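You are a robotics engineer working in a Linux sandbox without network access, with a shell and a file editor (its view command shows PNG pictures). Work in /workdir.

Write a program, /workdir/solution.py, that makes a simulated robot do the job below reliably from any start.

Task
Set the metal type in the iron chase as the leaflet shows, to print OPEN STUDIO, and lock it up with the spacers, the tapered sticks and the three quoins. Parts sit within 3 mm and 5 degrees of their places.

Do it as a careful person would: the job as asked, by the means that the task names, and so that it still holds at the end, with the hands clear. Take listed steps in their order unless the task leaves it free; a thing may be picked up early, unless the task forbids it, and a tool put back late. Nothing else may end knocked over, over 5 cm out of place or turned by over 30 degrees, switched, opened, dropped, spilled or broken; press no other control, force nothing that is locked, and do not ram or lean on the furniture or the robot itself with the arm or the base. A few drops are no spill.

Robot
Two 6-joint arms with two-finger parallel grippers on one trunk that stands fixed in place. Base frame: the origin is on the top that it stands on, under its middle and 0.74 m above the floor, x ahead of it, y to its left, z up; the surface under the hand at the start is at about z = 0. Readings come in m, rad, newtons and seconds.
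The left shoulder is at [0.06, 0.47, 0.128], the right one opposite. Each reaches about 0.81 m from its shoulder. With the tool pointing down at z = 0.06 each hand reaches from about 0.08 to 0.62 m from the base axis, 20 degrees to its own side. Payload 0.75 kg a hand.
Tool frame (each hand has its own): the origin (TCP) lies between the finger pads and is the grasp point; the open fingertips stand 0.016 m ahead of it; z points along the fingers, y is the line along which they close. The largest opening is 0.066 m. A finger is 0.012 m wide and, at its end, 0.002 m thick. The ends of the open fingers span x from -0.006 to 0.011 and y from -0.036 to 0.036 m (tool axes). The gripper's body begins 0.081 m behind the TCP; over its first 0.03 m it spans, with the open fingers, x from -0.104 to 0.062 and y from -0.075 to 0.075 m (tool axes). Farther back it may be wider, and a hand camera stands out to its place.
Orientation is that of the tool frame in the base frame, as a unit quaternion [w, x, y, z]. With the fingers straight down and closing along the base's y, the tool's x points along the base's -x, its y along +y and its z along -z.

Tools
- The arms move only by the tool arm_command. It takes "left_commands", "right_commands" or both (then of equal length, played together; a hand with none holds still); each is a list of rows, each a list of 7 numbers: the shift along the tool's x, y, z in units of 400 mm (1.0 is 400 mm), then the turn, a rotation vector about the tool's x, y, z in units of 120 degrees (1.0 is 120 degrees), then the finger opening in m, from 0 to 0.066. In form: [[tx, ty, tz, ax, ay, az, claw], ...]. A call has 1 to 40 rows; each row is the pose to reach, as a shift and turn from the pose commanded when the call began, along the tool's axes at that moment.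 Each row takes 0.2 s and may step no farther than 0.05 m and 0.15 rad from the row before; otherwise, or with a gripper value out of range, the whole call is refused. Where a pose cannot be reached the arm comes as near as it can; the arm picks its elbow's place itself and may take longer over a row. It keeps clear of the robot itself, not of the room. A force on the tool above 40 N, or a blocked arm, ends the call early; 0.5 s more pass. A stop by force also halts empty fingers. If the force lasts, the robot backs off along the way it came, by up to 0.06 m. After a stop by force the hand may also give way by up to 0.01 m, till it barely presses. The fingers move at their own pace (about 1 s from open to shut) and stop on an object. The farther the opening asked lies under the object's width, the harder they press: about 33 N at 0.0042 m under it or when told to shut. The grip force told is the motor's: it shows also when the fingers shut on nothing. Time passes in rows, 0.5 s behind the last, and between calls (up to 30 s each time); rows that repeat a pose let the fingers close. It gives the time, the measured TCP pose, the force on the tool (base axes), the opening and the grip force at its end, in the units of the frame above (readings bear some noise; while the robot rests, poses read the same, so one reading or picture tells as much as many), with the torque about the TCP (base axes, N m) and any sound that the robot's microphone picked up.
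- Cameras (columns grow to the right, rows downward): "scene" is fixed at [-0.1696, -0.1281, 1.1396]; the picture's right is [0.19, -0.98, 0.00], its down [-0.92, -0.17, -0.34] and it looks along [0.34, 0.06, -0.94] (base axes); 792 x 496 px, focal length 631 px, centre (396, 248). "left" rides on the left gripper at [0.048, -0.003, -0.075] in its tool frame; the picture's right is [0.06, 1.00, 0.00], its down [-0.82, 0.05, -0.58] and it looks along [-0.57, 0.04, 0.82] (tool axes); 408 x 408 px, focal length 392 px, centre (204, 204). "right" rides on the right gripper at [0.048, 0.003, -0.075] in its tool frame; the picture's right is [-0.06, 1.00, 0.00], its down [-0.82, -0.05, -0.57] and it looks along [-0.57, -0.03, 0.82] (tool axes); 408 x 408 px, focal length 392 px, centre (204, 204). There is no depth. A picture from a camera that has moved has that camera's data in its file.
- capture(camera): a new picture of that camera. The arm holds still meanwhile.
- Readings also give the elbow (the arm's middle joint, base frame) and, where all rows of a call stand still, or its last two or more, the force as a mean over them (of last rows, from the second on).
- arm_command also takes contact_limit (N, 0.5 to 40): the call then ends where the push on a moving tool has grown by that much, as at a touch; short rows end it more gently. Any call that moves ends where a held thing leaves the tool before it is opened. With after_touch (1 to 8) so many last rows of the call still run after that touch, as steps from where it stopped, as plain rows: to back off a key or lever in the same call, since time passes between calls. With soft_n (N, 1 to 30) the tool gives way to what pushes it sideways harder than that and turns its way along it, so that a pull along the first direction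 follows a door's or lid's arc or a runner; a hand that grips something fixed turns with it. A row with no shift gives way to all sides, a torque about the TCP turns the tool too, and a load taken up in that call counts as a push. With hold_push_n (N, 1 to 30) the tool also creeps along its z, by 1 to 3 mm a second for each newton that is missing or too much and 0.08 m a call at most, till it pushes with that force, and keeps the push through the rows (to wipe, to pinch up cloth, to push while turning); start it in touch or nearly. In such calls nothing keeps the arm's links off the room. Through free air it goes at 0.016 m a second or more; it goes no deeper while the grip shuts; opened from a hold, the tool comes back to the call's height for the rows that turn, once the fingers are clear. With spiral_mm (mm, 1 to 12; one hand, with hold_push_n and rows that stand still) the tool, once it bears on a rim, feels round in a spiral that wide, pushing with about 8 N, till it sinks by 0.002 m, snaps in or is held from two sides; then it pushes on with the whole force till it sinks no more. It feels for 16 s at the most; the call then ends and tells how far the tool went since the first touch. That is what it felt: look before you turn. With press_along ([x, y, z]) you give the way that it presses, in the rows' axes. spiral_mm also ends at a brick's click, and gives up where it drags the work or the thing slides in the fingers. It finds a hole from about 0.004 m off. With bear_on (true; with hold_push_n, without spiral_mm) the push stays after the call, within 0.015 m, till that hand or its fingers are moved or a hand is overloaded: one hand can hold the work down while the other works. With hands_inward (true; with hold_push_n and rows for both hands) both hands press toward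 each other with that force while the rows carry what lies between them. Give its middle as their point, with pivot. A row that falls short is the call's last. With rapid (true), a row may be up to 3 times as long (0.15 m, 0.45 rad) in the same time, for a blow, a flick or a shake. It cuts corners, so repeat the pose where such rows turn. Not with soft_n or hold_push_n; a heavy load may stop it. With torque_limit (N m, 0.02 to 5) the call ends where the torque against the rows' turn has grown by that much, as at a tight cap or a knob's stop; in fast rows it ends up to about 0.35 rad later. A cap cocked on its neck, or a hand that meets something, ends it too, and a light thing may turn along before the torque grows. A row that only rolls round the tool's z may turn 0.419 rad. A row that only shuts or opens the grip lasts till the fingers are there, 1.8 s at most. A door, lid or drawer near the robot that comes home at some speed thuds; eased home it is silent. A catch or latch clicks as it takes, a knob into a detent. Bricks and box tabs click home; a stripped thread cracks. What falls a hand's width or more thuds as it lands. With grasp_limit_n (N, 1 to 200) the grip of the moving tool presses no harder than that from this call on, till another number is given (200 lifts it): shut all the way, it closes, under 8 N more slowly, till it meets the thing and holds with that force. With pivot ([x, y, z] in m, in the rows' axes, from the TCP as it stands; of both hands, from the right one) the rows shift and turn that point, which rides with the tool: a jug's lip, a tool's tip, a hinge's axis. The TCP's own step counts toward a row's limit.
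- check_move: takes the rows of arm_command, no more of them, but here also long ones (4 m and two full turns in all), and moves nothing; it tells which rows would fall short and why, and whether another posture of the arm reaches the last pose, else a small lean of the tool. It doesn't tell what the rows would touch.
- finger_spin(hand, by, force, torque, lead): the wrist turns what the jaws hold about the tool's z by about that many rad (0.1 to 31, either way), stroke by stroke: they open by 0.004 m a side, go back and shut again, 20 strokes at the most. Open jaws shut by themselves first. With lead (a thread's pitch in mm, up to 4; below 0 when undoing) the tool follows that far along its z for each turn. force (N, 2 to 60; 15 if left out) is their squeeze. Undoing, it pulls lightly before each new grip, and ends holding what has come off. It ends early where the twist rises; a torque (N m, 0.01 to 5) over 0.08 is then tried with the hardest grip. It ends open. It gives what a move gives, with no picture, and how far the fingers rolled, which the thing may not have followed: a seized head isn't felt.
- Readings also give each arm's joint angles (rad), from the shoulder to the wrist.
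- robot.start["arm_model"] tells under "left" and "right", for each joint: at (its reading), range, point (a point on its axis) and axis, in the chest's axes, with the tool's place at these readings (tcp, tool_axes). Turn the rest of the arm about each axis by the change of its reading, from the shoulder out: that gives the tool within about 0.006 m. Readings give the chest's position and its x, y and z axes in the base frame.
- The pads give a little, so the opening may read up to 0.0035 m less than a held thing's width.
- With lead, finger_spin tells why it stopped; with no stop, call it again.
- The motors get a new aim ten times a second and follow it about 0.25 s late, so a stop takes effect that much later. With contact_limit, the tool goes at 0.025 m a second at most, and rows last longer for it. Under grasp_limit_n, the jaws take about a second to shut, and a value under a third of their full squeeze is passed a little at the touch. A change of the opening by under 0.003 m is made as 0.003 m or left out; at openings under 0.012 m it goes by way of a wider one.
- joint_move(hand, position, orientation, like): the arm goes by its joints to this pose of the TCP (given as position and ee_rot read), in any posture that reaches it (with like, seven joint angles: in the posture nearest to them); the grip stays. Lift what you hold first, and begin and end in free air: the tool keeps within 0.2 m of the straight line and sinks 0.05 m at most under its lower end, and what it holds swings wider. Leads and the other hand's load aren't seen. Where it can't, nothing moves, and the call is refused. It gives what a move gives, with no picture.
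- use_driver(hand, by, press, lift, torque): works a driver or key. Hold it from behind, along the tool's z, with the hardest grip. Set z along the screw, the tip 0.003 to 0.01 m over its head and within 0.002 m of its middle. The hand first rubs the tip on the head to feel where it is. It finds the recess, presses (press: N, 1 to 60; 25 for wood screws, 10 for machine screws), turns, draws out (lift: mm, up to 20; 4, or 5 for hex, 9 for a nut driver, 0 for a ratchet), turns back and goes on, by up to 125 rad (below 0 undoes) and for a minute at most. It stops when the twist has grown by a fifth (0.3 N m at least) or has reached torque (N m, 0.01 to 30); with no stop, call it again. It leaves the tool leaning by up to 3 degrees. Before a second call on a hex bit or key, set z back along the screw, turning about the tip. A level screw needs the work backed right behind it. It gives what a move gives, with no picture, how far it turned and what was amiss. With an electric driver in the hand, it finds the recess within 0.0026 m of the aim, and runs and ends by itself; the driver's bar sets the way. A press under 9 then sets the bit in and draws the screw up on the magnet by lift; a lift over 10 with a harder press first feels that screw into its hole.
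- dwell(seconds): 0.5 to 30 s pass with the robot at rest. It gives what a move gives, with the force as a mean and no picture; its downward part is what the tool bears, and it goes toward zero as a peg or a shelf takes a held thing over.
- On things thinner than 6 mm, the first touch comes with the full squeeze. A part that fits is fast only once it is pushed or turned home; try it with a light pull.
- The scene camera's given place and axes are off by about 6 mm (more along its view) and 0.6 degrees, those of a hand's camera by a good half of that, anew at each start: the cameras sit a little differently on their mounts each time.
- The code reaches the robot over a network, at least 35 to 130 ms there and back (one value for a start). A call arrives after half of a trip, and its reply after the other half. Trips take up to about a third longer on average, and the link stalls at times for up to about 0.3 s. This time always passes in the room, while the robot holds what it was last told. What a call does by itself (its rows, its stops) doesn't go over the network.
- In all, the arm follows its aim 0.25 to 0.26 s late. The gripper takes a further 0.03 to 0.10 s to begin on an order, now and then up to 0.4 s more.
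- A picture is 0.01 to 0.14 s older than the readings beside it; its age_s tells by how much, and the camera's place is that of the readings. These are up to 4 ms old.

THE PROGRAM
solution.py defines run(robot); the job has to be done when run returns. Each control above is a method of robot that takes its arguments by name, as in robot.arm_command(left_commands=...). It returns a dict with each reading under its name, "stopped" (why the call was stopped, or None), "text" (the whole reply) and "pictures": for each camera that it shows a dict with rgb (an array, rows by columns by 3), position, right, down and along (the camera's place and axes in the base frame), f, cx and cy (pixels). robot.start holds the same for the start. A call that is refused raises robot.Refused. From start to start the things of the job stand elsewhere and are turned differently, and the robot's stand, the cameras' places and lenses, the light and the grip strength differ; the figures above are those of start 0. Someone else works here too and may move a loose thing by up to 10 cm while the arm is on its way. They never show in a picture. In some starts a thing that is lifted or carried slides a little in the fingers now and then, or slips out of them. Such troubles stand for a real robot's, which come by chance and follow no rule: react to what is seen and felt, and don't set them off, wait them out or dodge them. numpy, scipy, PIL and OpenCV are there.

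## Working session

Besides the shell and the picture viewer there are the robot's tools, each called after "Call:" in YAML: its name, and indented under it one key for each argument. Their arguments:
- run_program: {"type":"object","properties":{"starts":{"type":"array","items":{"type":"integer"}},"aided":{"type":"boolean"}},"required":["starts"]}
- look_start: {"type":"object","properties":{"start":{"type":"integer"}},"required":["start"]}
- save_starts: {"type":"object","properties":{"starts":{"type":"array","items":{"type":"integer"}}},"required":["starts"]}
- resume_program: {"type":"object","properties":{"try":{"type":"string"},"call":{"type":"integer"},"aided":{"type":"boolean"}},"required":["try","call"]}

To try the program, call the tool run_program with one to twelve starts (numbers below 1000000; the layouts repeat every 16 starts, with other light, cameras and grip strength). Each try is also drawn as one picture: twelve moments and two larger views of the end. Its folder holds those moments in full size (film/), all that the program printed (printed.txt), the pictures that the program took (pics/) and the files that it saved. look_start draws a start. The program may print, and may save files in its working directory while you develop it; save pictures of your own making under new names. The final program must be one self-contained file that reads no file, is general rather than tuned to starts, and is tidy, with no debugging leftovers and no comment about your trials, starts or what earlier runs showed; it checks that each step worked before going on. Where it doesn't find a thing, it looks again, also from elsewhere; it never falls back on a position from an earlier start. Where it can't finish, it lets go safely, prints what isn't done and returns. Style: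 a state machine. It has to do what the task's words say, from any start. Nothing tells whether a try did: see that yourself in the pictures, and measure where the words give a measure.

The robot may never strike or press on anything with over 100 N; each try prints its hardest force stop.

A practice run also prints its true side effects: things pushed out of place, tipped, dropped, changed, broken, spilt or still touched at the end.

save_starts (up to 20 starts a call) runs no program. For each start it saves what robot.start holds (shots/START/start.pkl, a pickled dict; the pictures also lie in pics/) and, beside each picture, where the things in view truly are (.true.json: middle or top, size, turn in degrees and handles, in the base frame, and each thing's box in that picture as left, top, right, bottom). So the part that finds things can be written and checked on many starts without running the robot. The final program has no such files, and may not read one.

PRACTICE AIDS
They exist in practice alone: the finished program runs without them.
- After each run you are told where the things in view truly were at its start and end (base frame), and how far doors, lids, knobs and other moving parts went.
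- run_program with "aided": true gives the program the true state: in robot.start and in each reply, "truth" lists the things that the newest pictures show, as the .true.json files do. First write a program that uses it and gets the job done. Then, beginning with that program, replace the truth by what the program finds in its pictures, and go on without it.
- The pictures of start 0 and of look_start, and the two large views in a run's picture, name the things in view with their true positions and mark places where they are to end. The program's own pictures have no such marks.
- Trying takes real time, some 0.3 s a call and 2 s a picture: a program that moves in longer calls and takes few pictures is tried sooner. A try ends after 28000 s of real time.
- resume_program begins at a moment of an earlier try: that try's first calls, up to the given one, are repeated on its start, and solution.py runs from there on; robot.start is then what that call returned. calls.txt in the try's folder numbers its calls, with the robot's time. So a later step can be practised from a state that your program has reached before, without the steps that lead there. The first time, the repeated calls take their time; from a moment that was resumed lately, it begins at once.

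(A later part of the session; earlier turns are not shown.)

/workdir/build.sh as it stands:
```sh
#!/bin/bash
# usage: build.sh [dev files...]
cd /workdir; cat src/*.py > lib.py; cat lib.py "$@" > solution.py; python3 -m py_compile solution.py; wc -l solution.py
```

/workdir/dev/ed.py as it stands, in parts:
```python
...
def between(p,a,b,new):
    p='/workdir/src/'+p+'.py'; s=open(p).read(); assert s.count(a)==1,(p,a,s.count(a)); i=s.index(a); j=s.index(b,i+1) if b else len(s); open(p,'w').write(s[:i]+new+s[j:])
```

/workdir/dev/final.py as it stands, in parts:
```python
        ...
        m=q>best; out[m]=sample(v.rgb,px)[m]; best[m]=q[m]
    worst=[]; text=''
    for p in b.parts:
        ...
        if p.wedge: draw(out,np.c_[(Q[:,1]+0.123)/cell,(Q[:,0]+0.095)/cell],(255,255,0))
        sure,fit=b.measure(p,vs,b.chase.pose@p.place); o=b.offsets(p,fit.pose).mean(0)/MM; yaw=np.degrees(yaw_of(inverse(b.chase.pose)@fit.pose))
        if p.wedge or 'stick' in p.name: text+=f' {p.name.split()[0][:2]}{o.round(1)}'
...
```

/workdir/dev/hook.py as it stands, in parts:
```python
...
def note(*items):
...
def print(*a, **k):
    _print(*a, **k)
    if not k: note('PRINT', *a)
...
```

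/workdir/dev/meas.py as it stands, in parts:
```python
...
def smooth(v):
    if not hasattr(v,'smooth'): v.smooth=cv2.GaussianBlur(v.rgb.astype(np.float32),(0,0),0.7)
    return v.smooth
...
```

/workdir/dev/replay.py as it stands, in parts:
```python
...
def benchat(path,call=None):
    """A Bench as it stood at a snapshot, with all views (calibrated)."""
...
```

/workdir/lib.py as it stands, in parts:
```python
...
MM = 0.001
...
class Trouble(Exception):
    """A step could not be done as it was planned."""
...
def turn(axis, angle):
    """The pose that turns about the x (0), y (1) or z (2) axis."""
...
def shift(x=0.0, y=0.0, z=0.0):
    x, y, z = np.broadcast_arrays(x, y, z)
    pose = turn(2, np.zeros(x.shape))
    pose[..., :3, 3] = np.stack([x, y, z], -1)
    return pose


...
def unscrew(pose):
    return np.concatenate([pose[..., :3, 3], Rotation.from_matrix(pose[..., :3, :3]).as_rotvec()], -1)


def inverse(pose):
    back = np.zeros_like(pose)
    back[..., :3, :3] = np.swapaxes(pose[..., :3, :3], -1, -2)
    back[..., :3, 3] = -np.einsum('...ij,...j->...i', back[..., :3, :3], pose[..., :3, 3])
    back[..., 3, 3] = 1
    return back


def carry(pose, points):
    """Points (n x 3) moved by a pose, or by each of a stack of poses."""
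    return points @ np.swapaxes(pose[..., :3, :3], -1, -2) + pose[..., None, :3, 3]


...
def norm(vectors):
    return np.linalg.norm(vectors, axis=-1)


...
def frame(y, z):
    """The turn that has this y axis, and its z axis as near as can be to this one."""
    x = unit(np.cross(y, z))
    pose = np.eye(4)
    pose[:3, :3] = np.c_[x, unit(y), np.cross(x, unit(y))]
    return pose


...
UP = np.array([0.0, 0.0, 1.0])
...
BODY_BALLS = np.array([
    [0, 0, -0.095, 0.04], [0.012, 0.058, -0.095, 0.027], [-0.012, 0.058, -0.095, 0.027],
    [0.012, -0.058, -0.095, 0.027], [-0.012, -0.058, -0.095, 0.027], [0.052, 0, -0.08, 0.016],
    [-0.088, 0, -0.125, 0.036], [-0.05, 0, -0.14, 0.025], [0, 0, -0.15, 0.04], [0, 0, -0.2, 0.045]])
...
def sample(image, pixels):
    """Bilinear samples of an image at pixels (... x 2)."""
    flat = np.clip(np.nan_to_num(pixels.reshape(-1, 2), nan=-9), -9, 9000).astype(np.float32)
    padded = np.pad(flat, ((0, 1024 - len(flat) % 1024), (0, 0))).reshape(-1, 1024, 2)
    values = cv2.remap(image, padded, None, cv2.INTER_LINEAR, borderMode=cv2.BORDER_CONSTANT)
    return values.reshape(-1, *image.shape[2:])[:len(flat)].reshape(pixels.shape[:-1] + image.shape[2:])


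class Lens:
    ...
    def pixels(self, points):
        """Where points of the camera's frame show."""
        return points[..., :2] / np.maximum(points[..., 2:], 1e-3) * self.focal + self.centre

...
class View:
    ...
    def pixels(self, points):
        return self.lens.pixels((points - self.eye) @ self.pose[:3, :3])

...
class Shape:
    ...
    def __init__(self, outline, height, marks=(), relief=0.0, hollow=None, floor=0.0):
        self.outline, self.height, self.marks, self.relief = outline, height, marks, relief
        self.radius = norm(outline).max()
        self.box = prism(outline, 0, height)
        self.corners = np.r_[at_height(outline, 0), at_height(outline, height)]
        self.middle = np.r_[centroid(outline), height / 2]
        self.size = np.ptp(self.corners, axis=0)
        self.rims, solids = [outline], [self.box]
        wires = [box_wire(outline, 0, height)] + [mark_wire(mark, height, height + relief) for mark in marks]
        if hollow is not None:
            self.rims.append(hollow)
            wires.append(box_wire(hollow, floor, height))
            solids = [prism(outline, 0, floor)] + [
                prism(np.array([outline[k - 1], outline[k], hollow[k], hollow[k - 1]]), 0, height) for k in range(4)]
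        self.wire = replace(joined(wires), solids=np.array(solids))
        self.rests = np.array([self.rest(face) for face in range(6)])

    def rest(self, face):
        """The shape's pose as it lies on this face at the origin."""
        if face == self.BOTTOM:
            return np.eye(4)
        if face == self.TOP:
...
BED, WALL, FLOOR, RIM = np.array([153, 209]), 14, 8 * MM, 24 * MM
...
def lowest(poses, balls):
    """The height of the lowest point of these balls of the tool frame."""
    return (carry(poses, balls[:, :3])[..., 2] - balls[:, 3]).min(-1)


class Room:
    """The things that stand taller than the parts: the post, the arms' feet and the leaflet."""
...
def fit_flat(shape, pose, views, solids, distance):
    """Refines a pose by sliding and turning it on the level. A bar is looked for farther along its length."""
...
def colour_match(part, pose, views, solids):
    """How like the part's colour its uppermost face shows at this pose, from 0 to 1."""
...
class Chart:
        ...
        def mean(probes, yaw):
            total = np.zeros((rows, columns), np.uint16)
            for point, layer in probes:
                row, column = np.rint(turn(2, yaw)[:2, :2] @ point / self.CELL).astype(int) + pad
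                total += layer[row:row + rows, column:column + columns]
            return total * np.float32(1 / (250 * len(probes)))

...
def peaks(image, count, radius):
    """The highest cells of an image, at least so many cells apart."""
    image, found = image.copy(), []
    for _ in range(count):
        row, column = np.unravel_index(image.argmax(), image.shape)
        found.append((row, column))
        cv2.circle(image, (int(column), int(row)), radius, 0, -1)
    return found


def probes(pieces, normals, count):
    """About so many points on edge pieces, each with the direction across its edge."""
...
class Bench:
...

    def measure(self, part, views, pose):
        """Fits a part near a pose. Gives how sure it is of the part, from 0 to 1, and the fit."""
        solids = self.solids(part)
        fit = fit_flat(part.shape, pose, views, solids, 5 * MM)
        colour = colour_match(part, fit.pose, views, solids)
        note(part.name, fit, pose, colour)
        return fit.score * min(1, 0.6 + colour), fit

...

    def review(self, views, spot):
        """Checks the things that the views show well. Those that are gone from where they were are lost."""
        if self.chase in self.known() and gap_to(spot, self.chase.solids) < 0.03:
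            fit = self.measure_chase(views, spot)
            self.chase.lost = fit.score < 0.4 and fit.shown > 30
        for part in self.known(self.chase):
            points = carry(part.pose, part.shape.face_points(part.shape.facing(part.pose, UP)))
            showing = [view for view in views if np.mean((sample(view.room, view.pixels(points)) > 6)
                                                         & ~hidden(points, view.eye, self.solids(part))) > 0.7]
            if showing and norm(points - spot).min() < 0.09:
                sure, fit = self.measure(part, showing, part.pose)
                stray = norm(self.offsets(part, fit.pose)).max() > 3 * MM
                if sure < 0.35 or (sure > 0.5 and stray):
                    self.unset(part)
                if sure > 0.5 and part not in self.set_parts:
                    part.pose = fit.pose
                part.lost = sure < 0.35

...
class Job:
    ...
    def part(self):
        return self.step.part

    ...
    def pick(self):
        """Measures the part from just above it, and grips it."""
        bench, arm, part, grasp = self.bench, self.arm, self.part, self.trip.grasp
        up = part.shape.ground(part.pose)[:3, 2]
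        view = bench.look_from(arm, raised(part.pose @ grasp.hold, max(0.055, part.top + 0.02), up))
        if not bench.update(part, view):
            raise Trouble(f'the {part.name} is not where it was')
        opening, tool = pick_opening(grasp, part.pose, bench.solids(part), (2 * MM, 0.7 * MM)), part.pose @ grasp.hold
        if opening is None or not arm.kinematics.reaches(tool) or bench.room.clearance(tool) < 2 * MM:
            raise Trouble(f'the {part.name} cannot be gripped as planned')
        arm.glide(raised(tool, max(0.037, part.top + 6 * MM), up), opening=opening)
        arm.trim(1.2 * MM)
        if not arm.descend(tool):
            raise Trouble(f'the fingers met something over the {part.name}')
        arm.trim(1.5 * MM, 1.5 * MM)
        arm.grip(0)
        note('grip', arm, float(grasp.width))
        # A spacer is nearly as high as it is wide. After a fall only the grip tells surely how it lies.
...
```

Call:
run_program:
  starts: [60,71,52,47,73,30]

```text
start 60: the program ran to its end; ended at 2085 s after 1330 calls; force stops 0; side effects: none; picture: runs/029_start60/film.png
truly, at the start (base frame, m): iron chase middle [0.284, -0.003, 0.012], turned -90.0 degrees; short spacer bar middle [0.365, -0.207, 0.008], turned -94.0 degrees; long spacer bar middle [0.093, -0.18, 0.008], turned -162.0 degrees; star block middle [0.419, 0.365, 0.012], turned 10.0 degrees; letter n block middle [0.076, 0.106, 0.012], turned -118.0 degrees; letter e block middle [0.282, 0.172, 0.012], turned -134.0 degrees; letter p block middle [0.363, 0.231, 0.012], turned -64.0 degrees; letter o block middle [0.193, 0.174, 0.012], turned -35.0 degrees; star block middle [0.482, 0.248, 0.012], turned 49.0 degrees; letter o block middle [0.276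, 0.292, 0.012], turned -146.0 degrees; letter i block middle [0.203, 0.328, 0.012], turned -37.0 degrees; letter d block middle [0.417, 0.041, 0.012], turned 45.0 degrees; letter u block middle [0.155, -0.07, 0.012], turned -88.0 degrees; letter t block middle [0.436, 0.169, 0.012], turned 55.0 degrees; thin spacer strip middle [0.232, -0.264, 0.008], turned 6.0 degrees; long tapered stick middle [0.25, -0.329, 0.008], turned -4.0 degrees
truly, at the end (base frame, m): iron chase middle [0.284, -0.003, 0.012], turned -90.0 degrees; short spacer bar middle [0.306, 0.093, 0.016], turned 90.0 degrees; long spacer bar middle [0.352, 0.01, 0.016], turned -90.0 degrees; star block middle [0.323, 0.074, 0.02], turned 90.0 degrees; letter n block middle [0.323, 0.048, 0.02], turned -90.0 degrees; letter e block middle [0.323, 0.021, 0.02], turned -90.0 degrees; letter p block middle [0.323, -0.002, 0.02], turned -90.0 degrees; letter o block middle [0.273, 0.07, 0.02], turned 90.0 degrees; star block middle [0.323, -0.055, 0.02], turned -90.0 degrees; letter o block middle [0.323, -0.029, 0.02], turned -90.0 degrees; letter i block middle [0.273, 0.048, 0.02], turned 90.0 degrees; letter d block middle [0.273, 0.027, 0.02], turned -90.0 degrees; letter u block middle [0.273, -0.001, 0.02], turned -90.0 degrees; letter t block middle [0.273, -0.028, 0.02], turned -90.0 degrees; letter s block middle [0.273, -0.053, 0.02], turned -90.0 degrees; thin spacer strip middle [0.298, 0.01, 0.016], turned 90.0 degrees
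Trouble: forced drop of the short spacer.
Trouble: forced drop of the long spacer.
Trouble: forced drop of the star block.
Trouble: stopped.
Trouble: forced drop of the thin strip.
Trouble: the thin strip is not where it was.
Trouble: the thin strip is not where it was.
Trouble: the thin strip is not where it was.
Trouble: forced drop of the O block.
Trouble: forced drop of the I block.
Trouble: forced drop of the U block.
Trouble: the right hand was stopped on its way: stopped in row 16 (right hand): the held thing left the tool; the commanded pose is now the measured one.
Trouble: forced drop of the S block.
Trouble: forced drop of the green quoin.
Trouble: forced drop of the red quoin.
Trouble: forced drop of the blue quoin.
The forme is set and locked up.
real 1053 s, cpu 194 s, done 20

start 71: the program ran to its end; ended at 1715 s after 1038 calls; force stops 0; side effects: none; picture: runs/029_start71/film.png
truly, at the start (base frame, m): iron chase middle [0.334, -0.015, 0.012], turned -9.0 degrees; short spacer bar middle [0.224, -0.496, 0.008], turned -97.0 degrees; long spacer bar middle [0.203, -0.19, 0.008], turned 165.0 degrees; star block middle [0.122, 0.148, 0.012], turned -109.0 degrees; letter n block middle [0.263, 0.44, 0.012], turned 10.0 degrees; letter e block middle [0.149, 0.072, 0.012], turned 67.0 degrees; letter p block middle [0.424, 0.357, 0.012], turned 0.0 degrees; letter o block middle [0.012, 0.146, 0.012], turned -70.0 degrees; star block middle [0.265, 0.374, 0.012], turned 140.0 degrees; letter o block middle [0.122, 0.351, 0.012], turned -71.0 degrees; letter i block middle [0.343, 0.381, 0.012], turned 128.0 degrees; letter d block middle [0.466, 0.295, 0.012], turned -86.0 degrees; letter u block middle [0.18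, 0.25, 0.012], turned -171.0 degrees; letter t block middle [0.399, 0.14, 0.012], turned 135.0 degrees; letter s block middle [0.414, 0.223, 0.012], turned 24.0 degrees; thin spacer strip middle [0.265, -0.273, 0.008], turned -18.0 degrees
truly, at the end (base frame, m): iron chase middle [0.334, -0.015, 0.012], turned -9.0 degrees; short spacer bar middle [0.243, 0.023, 0.016], turned -9.0 degrees; long spacer bar middle [0.332, 0.055, 0.016], turned -9.0 degrees; star block middle [0.391, 0.015, 0.02], turned -9.0 degrees; letter n block middle [0.29, 0.032, 0.02], turned 171.0 degrees; letter e block middle [0.316, 0.027, 0.02], turned -9.0 degrees; letter p block middle [0.34, 0.023, 0.02], turned -9.0 degrees; letter o block middle [0.26, -0.014, 0.02], turned 171.0 degrees; star block middle [0.265, 0.036, 0.02], turned -9.0 degrees; letter o block middle [0.366, 0.019, 0.02], turned 171.0 degrees; letter i block middle [0.282, -0.018, 0.02], turned -9.0 degrees; letter d block middle [0.303, -0.021, 0.02], turned -9.0 degrees; letter u block middle [0.33, -0.026, 0.02], turned -9.0 degrees; letter t block middle [0.356, -0.03, 0.02], turned -9.0 degrees; letter s block middle [0.381, -0.034, 0.02], turned -9.0 degrees; thin spacer strip middle [0.323, 0.001, 0.016], turned 171.0 degrees
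Trouble: forced drop of the long spacer.
Trouble: forced drop of the star block.
Trouble: forced drop of the N block.
Trouble: forced drop of the E block.
Trouble: forced drop of the O block.
Trouble: forced drop of the thin strip.
Trouble: forced drop of the long stick.
Trouble: forced drop of the red quoin.
Trouble: forced drop of the blue quoin.
The forme is set and locked up.
real 916 s, cpu 191 s, done 20

start 52: the program ran to its end; ended at 814 s after 479 calls; force stops 0; side effects: none; picture: runs/029_start52/film.png
truly, at the start (base frame, m): iron chase middle [0.312, -0.015, 0.012], turned 9.0 degrees; short spacer bar middle [0.403, -0.242, 0.008], turned 105.0 degrees; long spacer bar middle [0.251, -0.177, 0.008], turned -10.0 degrees; star block middle [0.271, 0.169, 0.012], turned -132.0 degrees; letter n block middle [0.128, -0.08, 0.012], turned 20.0 degrees; letter e block middle [0.467, 0.168, 0.012], turned 23.0 degrees; letter o block middle [0.481, 0.256, 0.012], turned -146.0 degrees; star block middle [0.349, 0.22, 0.012], turned 47.0 degrees; letter o block middle [0.262, 0.468, 0.012], turned -102.0 degrees; letter i block middle [0.025, 0.227, 0.012], turned -4.0 degrees; letter d block middle [0.074, 0.074, 0.012], turned -73.0 degrees; letter u block middle [0.2, 0.138, 0.012], turned 123.0 degrees; letter t block middle [0.169, 0.221, 0.012], turned 144.0 degrees; letter s block middle [0.407, 0.148, 0.012], turned -162.0 degrees; thin spacer strip middle [0.373, -0.306, 0.008], turned 179.0 degrees; long tapered stick middle [0.054, -0.26, 0.008], turned -115.0 degrees
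truly, at the end (base frame, m): iron chase middle [0.312, -0.015, 0.012], turned 9.0 degrees; short spacer bar middle [0.213, -0.007, 0.016], turned -171.0 degrees; long spacer bar middle [0.289, 0.05, 0.016], turned -171.0 degrees; star block middle [0.23, 0.011, 0.02], turned 9.0 degrees; letter n block middle [0.256, 0.015, 0.02], turned -171.0 degrees; letter e block middle [0.282, 0.019, 0.02], turned 9.0 degrees; letter p block middle [0.305, 0.023, 0.02], turned 9.0 degrees; letter o block middle [0.321, -0.063, 0.02], turned 8.0 degrees; star block middle [0.357, 0.031, 0.02], turned -171.0 degrees; letter o block middle [0.332, 0.027, 0.02], turned 9.0 degrees; letter i block middle [0.025, 0.227, 0.012], turned -4.0 degrees; letter d block middle [0.074, 0.074, 0.012], turned -73.0 degrees; letter u block middle [0.2, 0.138, 0.012], turned 123.0 degrees; letter t block middle [0.169, 0.221, 0.012], turned 144.0 degrees; letter s block middle [0.407, 0.148, 0.012], turned -162.0 degrees; thin spacer strip middle [0.297, -0.004, 0.016], turned 9.0 degrees
Trouble: forced drop of the long spacer.
Trouble: forced drop of the P block.
Trouble: forced drop of the thin strip.
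Trouble: forced drop of the O block.
Trouble: no free spot for the O block.
Trouble: no free spot for the O block.
Trouble: no free spot for the O block.
Trouble: no free spot for the O block.
Trouble: no free spot for the O block.
Trouble: no free spot for the O block.
Trouble: no free spot for the O block.
Trouble: no free spot for the O block.
Not done: O block, I block, D block, U block, T block, S block, short stick, long stick, green quoin, red quoin, blue quoin.
real 477 s, cpu 83 s, done 9

start 47: the program ran to its end; ended at 518 s after 298 calls; force stops 0; side effects: none; picture: runs/029_start47/film.png
truly, at the start (base frame, m): iron chase middle [0.286, -0.012, 0.012], turned -91.0 degrees; short spacer bar middle [0.447, -0.05, 0.008], turned -180.0 degrees; long spacer bar middle [0.136, -0.248, 0.008], turned 7.0 degrees; star block middle [0.318, 0.227, 0.012], turned -18.0 degrees; letter n block middle [0.299, 0.302, 0.012], turned 133.0 degrees; letter e block middle [0.416, 0.359, 0.012], turned -72.0 degrees; letter p block middle [0.2, 0.149, 0.012], turned 112.0 degrees; letter o block middle [0.42, 0.097, 0.012], turned 86.0 degrees; star block middle [0.039, 0.084, 0.012], turned 83.0 degrees; letter o block middle [0.235, 0.22, 0.012], turned 77.0 degrees; letter i block middle [0.106, 0.303, 0.012], turned -95.0 degrees; letter d block middle [0.101, 0.027, 0.012], turned 124.0 degrees; letter u block middle [0.348, 0.382, 0.012], turned 165.0 degrees; letter t block middle [0.177, 0.29, 0.012], turned -24.0 degrees; letter s block middle [0.39, 0.3, 0.012], turned -125.0 degrees; thin spacer strip middle [0.349, -0.227, 0.008], turned -95.0 degrees
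truly, at the end (base frame, m): iron chase middle [0.286, -0.012, 0.012], turned -91.0 degrees; short spacer bar middle [0.309, 0.084, 0.016], turned -91.0 degrees; long spacer bar middle [0.354, 0.0, 0.016], turned 89.0 degrees; star block middle [0.318, 0.227, 0.012], turned -18.0 degrees; letter n block middle [0.313, -0.08, 0.02], turned -55.0 degrees; letter e block middle [0.416, 0.359, 0.012], turned -72.0 degrees; letter p block middle [0.2, 0.149, 0.012], turned 112.0 degrees; letter o block middle [0.42, 0.097, 0.012], turned 86.0 degrees; star block middle [0.325, 0.064, 0.02], turned -91.0 degrees; letter o block middle [0.235, 0.22, 0.012], turned 77.0 degrees; letter i block middle [0.106, 0.303, 0.012], turned -95.0 degrees; letter d block middle [0.101, 0.027, 0.012], turned 124.0 degrees; letter u block middle [0.348, 0.382, 0.012], turned 165.0 degrees; letter t block middle [0.177, 0.29, 0.012], turned -24.0 degrees; letter s block middle [0.39, 0.3, 0.012], turned -125.0 degrees; thin spacer strip middle [0.349, -0.227, 0.008], turned -95.0 degrees
Trouble: forced drop of the short spacer.
Trouble: forced drop of the long spacer.
Trouble: forced drop of the star block.
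Trouble: forced drop of the N block.
Trouble: no free spot for the N block.
Trouble: no free spot for the N block.
Trouble: no free spot for the N block.
Trouble: no free spot for the N block.
Trouble: no free spot for the N block.
Trouble: no free spot for the N block.
Trouble: no free spot for the N block.
Trouble: no free spot for the N block.
Not done: N block, E block, P block, O block, star block, thin strip, O block, I block, D block, U block, T block, S block, short stick, long stick, green quoin, red quoin, blue quoin.
real 324 s, cpu 64 s, done 3

start 73: the program ran to its end; ended at 2074 s after 1226 calls; force stops 0; side effects: none; picture: runs/029_start73/film.png
truly, at the start (base frame, m): iron chase middle [0.232, -0.071, 0.012], turned -5.0 degrees; short spacer bar middle [0.396, -0.362, 0.008], turned 178.0 degrees; long spacer bar middle [0.09, -0.269, 0.008], turned 96.0 degrees; star block middle [0.391, 0.178, 0.012], turned -146.0 degrees; letter n block middle [0.142, 0.093, 0.012], turned -158.0 degrees; letter e block middle [0.305, 0.292, 0.012], turned -50.0 degrees; letter p block middle [0.438, 0.341, 0.012], turned -92.0 degrees; letter o block middle [0.223, 0.383, 0.012], turned 98.0 degrees; star block middle [0.087, 0.141, 0.012], turned -21.0 degrees; letter o block middle [0.279, 0.225, 0.012], turned 88.0 degrees; letter i block middle [0.456, 0.11, 0.012], turned 40.0 degrees; letter d block middle [0.225, 0.121, 0.012], turned 134.0 degrees; letter u block middle [0.333, 0.396, 0.012], turned 60.0 degrees; letter t block middle [0.32, 0.147, 0.012], turned -50.0 degrees; letter s block middle [0.457, 0.224, 0.012], turned -107.0 degrees; thin spacer strip middle [0.203, -0.243, 0.008], turned -143.0 degrees
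truly, at the end (base frame, m): iron chase middle [0.232, -0.071, 0.012], turned -5.0 degrees; short spacer bar middle [0.138, -0.039, 0.016], turned -5.0 degrees; long spacer bar middle [0.225, -0.002, 0.016], turned 175.0 degrees; star block middle [0.287, -0.037, 0.02], turned -5.0 degrees; letter n block middle [0.185, -0.028, 0.02], turned 175.0 degrees; letter e block middle [0.211, -0.03, 0.02], turned -5.0 degrees; letter p block middle [0.235, -0.032, 0.02], turned -5.0 degrees; letter o block middle [0.158, -0.075, 0.02], turned -5.0 degrees; star block middle [0.159, -0.025, 0.02], turned 175.0 degrees; letter o block middle [0.261, -0.035, 0.02], turned 175.0 degrees; letter i block middle [0.18, -0.078, 0.02], turned -5.0 degrees; letter d block middle [0.201, -0.079, 0.02], turned -5.0 degrees; letter u block middle [0.228, -0.082, 0.02], turned -5.0 degrees; letter t block middle [0.255, -0.085, 0.02], turned -5.0 degrees; letter s block middle [0.28, -0.087, 0.02], turned 175.0 degrees; thin spacer strip middle [0.22, -0.056, 0.016], turned -5.0 degrees
Trouble: forced drop of the long spacer.
Trouble: forced drop of the star block.
Trouble: forced drop of the N block.
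Trouble: forced drop of the P block.
Trouble: forced drop of the I block.
Trouble: forced drop of the S block.
Trouble: forced drop of the short stick.
Trouble: forced drop of the long stick.
Trouble: forced drop of the green quoin.
Trouble: forced drop of the red quoin.
The forme is set and locked up.
real 1069 s, cpu 202 s, done 20

start 30: the program ran to its end; ended at 1780 s after 1127 calls; force stops 0; side effects: none; picture: runs/029_start30/film.png
truly, at the start (base frame, m): iron chase middle [0.285, -0.07, 0.012], turned -90.0 degrees; short spacer bar middle [0.072, -0.13, 0.008], turned -58.0 degrees; long spacer bar middle [0.323, -0.266, 0.008], turned -159.0 degrees; star block middle [0.141, 0.328, 0.012], turned -148.0 degrees; letter n block middle [0.306, 0.412, 0.012], turned -129.0 degrees; letter e block middle [0.447, -0.071, 0.012], turned 69.0 degrees; letter p block middle [0.113, 0.03, 0.012], turned 7.0 degrees; letter o block middle [0.057, 0.333, 0.012], turned 13.0 degrees; star block middle [0.391, 0.218, 0.012], turned 97.0 degrees; letter o block middle [0.303, 0.308, 0.012], turned -128.0 degrees; letter i block middle [0.386, 0.126, 0.012], turned -114.0 degrees; letter d block middle [0.208, 0.247, 0.012], turned 60.0 degrees; letter u block middle [0.403, 0.304, 0.012], turned -31.0 degrees; letter t block middle [0.42, 0.08, 0.012], turned 95.0 degrees; letter s block middle [0.098, 0.128, 0.012], turned -19.0 degrees; thin spacer strip middle [0.537, -0.395, 0.008], turned -70.0 degrees
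truly, at the end (base frame, m): iron chase middle [0.285, -0.07, 0.012], turned -90.0 degrees; short spacer bar middle [0.307, 0.026, 0.016], turned 90.0 degrees; long spacer bar middle [0.353, -0.057, 0.016], turned -90.0 degrees; star block middle [0.324, -0.122, 0.02], turned -90.0 degrees; letter n block middle [0.324, -0.019, 0.02], turned -90.0 degrees; letter e block middle [0.324, -0.046, 0.02], turned -90.0 degrees; letter p block middle [0.324, -0.069, 0.02], turned -90.0 degrees; letter o block middle [0.324, -0.096, 0.02], turned 90.0 degrees; star block middle [0.324, 0.007, 0.02], turned -90.0 degrees; letter o block middle [0.274, 0.003, 0.02], turned -90.0 degrees; letter i block middle [0.274, -0.019, 0.02], turned 90.0 degrees; letter d block middle [0.274, -0.04, 0.02], turned -90.0 degrees; letter u block middle [0.274, -0.067, 0.02], turned -90.0 degrees; letter t block middle [0.274, -0.094, 0.02], turned -90.0 degrees; letter s block middle [0.274, -0.12, 0.02], turned -90.0 degrees; thin spacer strip middle [0.299, -0.057, 0.016], turned 90.0 degrees
Trouble: forced drop of the P block.
Trouble: the left hand was stopped as it rose: stopped in row 5 (left hand): the held thing left the tool; the commanded pose is now the measured one.
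Trouble: forced drop of the I block.
Trouble: forced drop of the D block.
Trouble: the U block is not where it was.
Trouble: forced drop of the U block.
Trouble: the U block did not come down on the bare table.
Trouble: the U block is not where it was.
Trouble: forced drop of the S block.
Trouble: forced drop of the short stick.
Trouble: forced drop of the red quoin.
The forme is set and locked up.
real 916 s, cpu 182 s, done 20
```

```bash
cd /workdir; grep -ah "MEET\|taken" runs/029_start{52,47}/log.txt | tail -4 | cut -c1-150; grep -a "S block" runs/029_start73/log.txt | cut -c1-140; cat > dev/glyph.py <<'E'
import sys; sys.path.insert(0,'/workdir/dev')
from replay import *
flipN={'023_start2':1,'023_start6':0,'023_start8':0,'023_start9':1,'023_start11':1,'023_start12':0,'025_start16':1,'025_start17':1,'025_start21':0,'025_start26':1}
cell=0.00015; X,Y=np.meshgrid(np.arange(-0.022,0.0221,cell),np.arange(-0.0165,0.0166,cell),indexing='ij'); X-=X.mean(); Y-=Y.mean()
P=np.stack([X,Y,np.full_like(X,0.023)],-1); acc={}
for r,f in flipN.items():
    b,views,d=benchat('runs/'+r); byn={v.n:v for v in views}
    for n,name,pose in d['fits']:
        if name in('N block','S block') and n in byn and abs(pose[2,3]-FLOOR)<1e-3:
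            v=byn[n]; px=v.pixels(carry(pose,P.reshape(-1,3)).reshape(P.shape))
            if sample(v.room,px).min()<5 or norm(v.eye-pose[:3,3])>0.21: continue
            g=sample(v.smooth[...,1],px); g=(g-np.percentile(g,15))/(np.percentile(g,90)-np.percentile(g,15))
            acc.setdefault(name,[]).append(g[::-1,::-1] if f and name[0]=='N' else g)
    del b,views,d,byn
ims=[]
for name,gs in acc.items():
    m=np.mean(gs,0); print(name,len(gs)); ims+=[np.clip(m*220+20,0,255),np.clip(128+200*(m-m[::-1,::-1]),0,255)]
    np.save('/tmp/%s.npy'%name[0],m)
cv2.imwrite('view/a.png',np.hstack(ims))
E
python3 dev/glyph.py
```

```text
445 plan O block left cost8.6 w29 lean140 MEET[280.   0. 100.] take w29 angle100 gap5.1
462 taken True l miss[-0.4 -0.2  0.3] F[ 0.7 -2.2 -7.3] w28.5 r miss[ 0.2  0.8 -0.7] F[11.1 11.4  0.2] w28.5 0.029
263 plan N block left cost8.7 w30 lean140 MEET[340. -80. 100.] take w30 angle100 gap5.1
282 taken True l miss[-0.2  0.5 -0.6] F[ 2.7 -7.5 -7. ] w29.4 r miss[ 0.8 -0.8 -0.7] F[ 0.5 -1.2  4.2] w29.4 0.03
67 found S block 0.7361
735 plan S block left cost3.2 w42 lean20 
737 S block s0.91 n59 d[-0.6  0.1  0. ][ 0.   0.  -0.2] 0.9653
747 FORCED S block at [24.6 50.4]
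747 PRINT Trouble: forced drop of the S block.
756 locate S block [(2, 23, 0.57), (2, 22, 0.66), (0, 21, 0.56), (0, 21, 0.63), (4, 9, 0.54), (4, 9, 0.53)]
772 locate S block [(0, 23, 0.69), (2, 22, 0.68), (0, 18, 0.57), (2, 18, 0.55), (4, 11, 0.59), (4, 10, 0.59)]
772 S block s0.69 n70 d[-0.  0. -0.][-0. -0. -0.] 1
777 plan S block right cost2.8 w42 lean90 MEET[280.  80. 100.] take w25 angle90 gap8.6
782 S block s0.63 n15 d[-0.4  0.   0.2][-0.   0.3  0. ] 0.9999
810 plan S block right cost0.7 w42 lean0 
815 S block s0.57 n60 d[ 0.7 -1.1  0. ][0.  0.  0.2] 0.9559
833 S block s0.64 n56 d[-1.6  0.6  0. ][ 0.   0.  -0.3] 0.9588
833 S block s0.64 n56 d[-1.6  0.6  0. ][ 0.   0.  -0.3] 0.9588
840 S block s0.67 n54 d[0.  0.9 0. ][-0.   0.   0.2] 0.9381
840 S block s0.67 n54 d[-0.   0.9  0. ][-0.   0.  -0.2] 0.9381
847 S block s0.59 n55 d[0.2 0.3 0. ][-0.   0.   0.2] 0.9498
847 S block s0.59 n55 d[0.2 0.3 0. ][-0.   0.   0.2] 0.9495
881 S block s0.72 n152 d[-0.  0.  0.][-0.   0.   0.1] 0.9832
967 S block s0.72 n43 d[0.2 0.6 0. ][ 0.   0.  -1.6] 0.9703
1059 S block s0.67 n146 d[ 0.   0.1 -0. ][ 0.  -0.  -0.8] 0.9913
1217 S block s0.71 n129 d[0.1 0.3 0. ][ 0.  -0.  -0.1] 0.9914
1223 S block s0.67 n150 d[0.  0.3 0. ][0.  0.  0.3] 0.9792
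N block 42
S block 46[ WARN:0@9.069] global loadsave.cpp:1063 imwrite_ Unsupported depth image for selected encoder is fallbacked to CV_8U.
```

View /workdir/view/a.png

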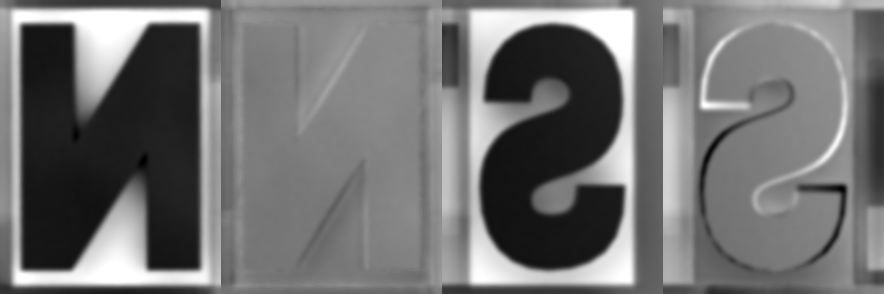

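```bash
cd /workdir; python3 - <<'E'
from dev.ed import *
sub('50_shapes',"""        self.rests = np.array([self.rest(face) for face in range(6)])
""","""        self.rests = np.array([self.rest(face) for face in range(6)])
        # Half turns after which the shape looks much the same.
        flank = int(norm(outline[1] - outline[0]) < norm(outline[2] - outline[1]))
        axes = shift(*self.middle) @ frame(self.box[flank, :3] - self.box[flank + 2, :3], UP)
        self.flips = [axes @ turn(axis, np.pi) @ inverse(axes) for axis in ([2] if marks else range(3))]
""")
between('70_bench',"    def measure(self, part, views, pose):","    def review(",'''    def measure(self, part, views, *other_guesses):
        """Fits a part near where it should be. Gives the fit, and how sure it is of the part, from 0 to 1."""
        solids = self.solids(part)

        def best_fit(poses):
            return max((fit_flat(part.shape, pose, views, solids, 5 * MM) for pose in poses), key=lambda fit: fit.evidence)

        fit = best_fit([part.pose, *other_guesses])
        if not part.reversible and part not in self.set_parts:
            flipped = best_fit([fit.pose @ flip for flip in part.shape.flips])
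            note('flip', part.name, round(fit.evidence, 1), round(flipped.evidence, 1), round(fit.score, 2), round(flipped.score, 2))
            if flipped.score > max(0.6, fit.score + 0.1) and flipped.evidence > fit.evidence + 1.5:
                fit = flipped
        colour = colour_match(part, fit.pose, views, solids)
        note(part.name, fit, part.pose, colour)
        return fit, fit.score * min(1, 0.6 + colour)

    def update(self, part, view, *other_guesses):
        """Brings a part's pose up to date. False if it does not show where it should be."""
        fit, sure = self.measure(part, [view], *other_guesses)
        if sure > 0.5:
            part.pose = fit.pose
        return sure > 0.5

''')
sub('70_bench',"sure, fit = self.measure(part, showing, part.pose)","fit, sure = self.measure(part, showing)")
sub('80_job',"""            raise Trouble(f'the {part.name} is not where it was')
""","""            raise Trouble(f'the {part.name} is not where it was')
        if norm(unscrew(inverse(self.trip.pose) @ part.pose)[3:]) > np.pi / 2:
            raise Trouble(f'the {part.name} lies the other way round')
""")
sub('75_plan',"""    return found


def pick_opening""","""    return [grasp for grasp in found if lowest(rest @ grasp.hold, BODY_BALLS) > Room.TALLEST_PART]


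def pick_opening""")
s=open('dev/final.py').read().replace("sure,fit=b.measure(p,vs,b.chase.pose@p.place);","p.pose=b.chase.pose@p.place; fit,sure=b.measure(p,vs);").replace("worst=[]; text=''","worst=[]; text=''; b.set_parts=[]"); open('dev/final.py','w').write(s)
E
./build.sh dev/hook.py; cat > dev/flip.py <<'E'
import sys; sys.path.insert(0,'/workdir/dev')
from replay import *
res={}
for r in sys.argv[1:]:
    b,views,d=benchat(r); byn={v.n:v for v in views}; snaps=sorted(d['snaps']); P={p.name:p for p in b.parts}
    for n,name,pose in d['fits']:
        p=P.get(name)
        if p is None or p.reversible or n not in byn or pose[2,3]>0.012 or not('S b' in name or not p.shape.marks): continue
        snap=d['snaps'][max(k for k in snaps if k<=n)]
        if b.parts.index(p) in snap['done']: continue
        for q,x,l in zip([b.chase]+b.parts,snap['poses'],snap['lost']): q.pose,q.lost=x,l
        so=b.solids(p); f=fit_flat(p.shape,pose,[byn[n]],so,5*MM)
        g=max((fit_flat(p.shape,f.pose@x,[byn[n]],so,5*MM) for x in p.shape.flips),key=lambda f:f.evidence)
        res.setdefault((name,'chase' if pose[2,3]>0.004 else 'table'),[]).append((f.score-g.score,f.evidence-g.evidence,f.score))
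    del b,views,d,byn
for k,v in sorted(res.items()):
    v=np.array(v); print(k,len(v),'dscore',np.percentile(v[:,0],[0,10,50]).round(2),'devid',np.percentile(v[:,1],[0,10,50]).round(1),'score',np.percentile(v[:,2],[0,50]).round(2))
E
python3 dev/flip.py runs/023_* runs/025_start{16,17,19,23}; python3 dev/final.py runs/029_start{60,71,73,30} runs/025_start{16,19}
```

```text
2514 solution.py
('S block', 'chase') 28 dscore [0.2  0.21 0.24] devid [ 9.5 10.1 11.6] score [0.89 0.93]
('S block', 'table') 10 dscore [0.1  0.19 0.23] devid [ 6.2  9.5 10.8] score [0.71 0.85]
('blue quoin', 'chase') 92 dscore [0.12 0.16 0.25] devid [2.8 5.2 6.1] score [0.78 0.89]
('blue quoin', 'table') 10 dscore [0.13 0.13 0.2 ] devid [5.3 5.3 5.7] score [0.9  0.91]
('green quoin', 'chase') 88 dscore [0.03 0.11 0.19] devid [2.8 3.6 4.9] score [0.71 0.87]
('green quoin', 'table') 12 dscore [-0.03 -0.02  0.13] devid [1.1 1.5 4.9] score [0.65 0.82]
('long stick', 'chase') 38 dscore [0.03 0.08 0.17] devid [2.7 3.6 5.2] score [0.66 0.79]
('long stick', 'table') 11 dscore [0.01 0.04 0.12] devid [1.1 1.2 2.1] score [0.6 0.7]
('red quoin', 'chase') 94 dscore [0.08 0.12 0.21] devid [3.1 4.7 5.9] score [0.75 0.89]
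('red quoin', 'table') 11 dscore [0.14 0.17 0.21] devid [5.  5.3 6.4] score [0.8  0.87]
('short stick', 'chase') 30 dscore [-0.    0.03  0.04] devid [2.8 3.4 4.1] score [0.83 0.94]
('short stick', 'table') 11 dscore [0.02 0.02 0.12] devid [1.5 2.2 3. ] score [0.75 0.79]
029_start60  sh[-0.   0.5] lo[0.1 0.1] gr[-0.7 -0. ] re[-0.5 -0.5] bl[-0.1 -2.2] | worst (2.2, 'blue quoin') yaw 1.0 least sure (0.65, 'I block')
029_start71  sh[0.1 0.1] lo[0.1 0.7] gr[-1.7 -0.2] re[ 0.  -0.4] bl[-0.1 -0.7] | worst (1.7, 'green quoin') yaw 0.7 least sure (0.65, 'I block')
029_start73  sh[-0.1  0.4] lo[-0.1  0.1] gr[-1.8 -0.3] re[-0.2 -0.1] bl[-0.2 -1.4] | worst (1.8, 'green quoin') yaw 0.6 least sure (0.71, 'P block')
029_start30  sh[-0.   0.1] lo[-0.3  0.1] gr[-1.8 -0.2] re[-0.5 -1.4] bl[-0.2 -0.6] | worst (1.8, 'green quoin') yaw 0.5 least sure (0.68, 'P block')
025_start16  sh[0.5 0.2] lo[-0.2 -0.1] gr[-1.  -0.1] re[-0.3  0.1] bl[-0.4 -0.7] | worst (1.7, 'long spacer') yaw 0.6 least sure (0.69, 'I block')
025_start19  sh[-0.2  0.2] lo[-0.2 -0. ] gr[-1.9 -0.2] re[-0.  -0.2] bl[-0.2 -1.4] | worst (1.9, 'green quoin') yaw 0.6 least sure (0.64, 'I block')
```

```bash
cd /workdir && ls && wc -l src/*.py && cat build.sh
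```

```text
__pycache__
ba.py
build.sh
dev
e1.py
e2.py
e3.py
exp_lib.py
fitk.py
kin0.py
lib.py
lib_v1.py
mont.py
pics
runs
shots
show.py
solution.py
solution_v1.py
src
src_v1
src_v2
start0
t.py
util.py
view
   127 src/10_base.py
    74 src/20_kin.py
    47 src/30_grip.py
    86 src/40_view.py
   103 src/45_calib.py
   167 src/50_shapes.py
   125 src/52_parts.py
   103 src/55_room.py
   136 src/56_fit.py
   161 src/57_search.py
   133 src/58_tumbled.py
   165 src/60_arm.py
   274 src/70_bench.py
   363 src/75_plan.py
   371 src/80_job.py
  2435 total
#!/bin/bash
# usage: build.sh [dev files...]
cd /workdir; cat src/*.py > lib.py; cat lib.py "$@" > solution.py; python3 -m py_compile solution.py; wc -l solution.py
```

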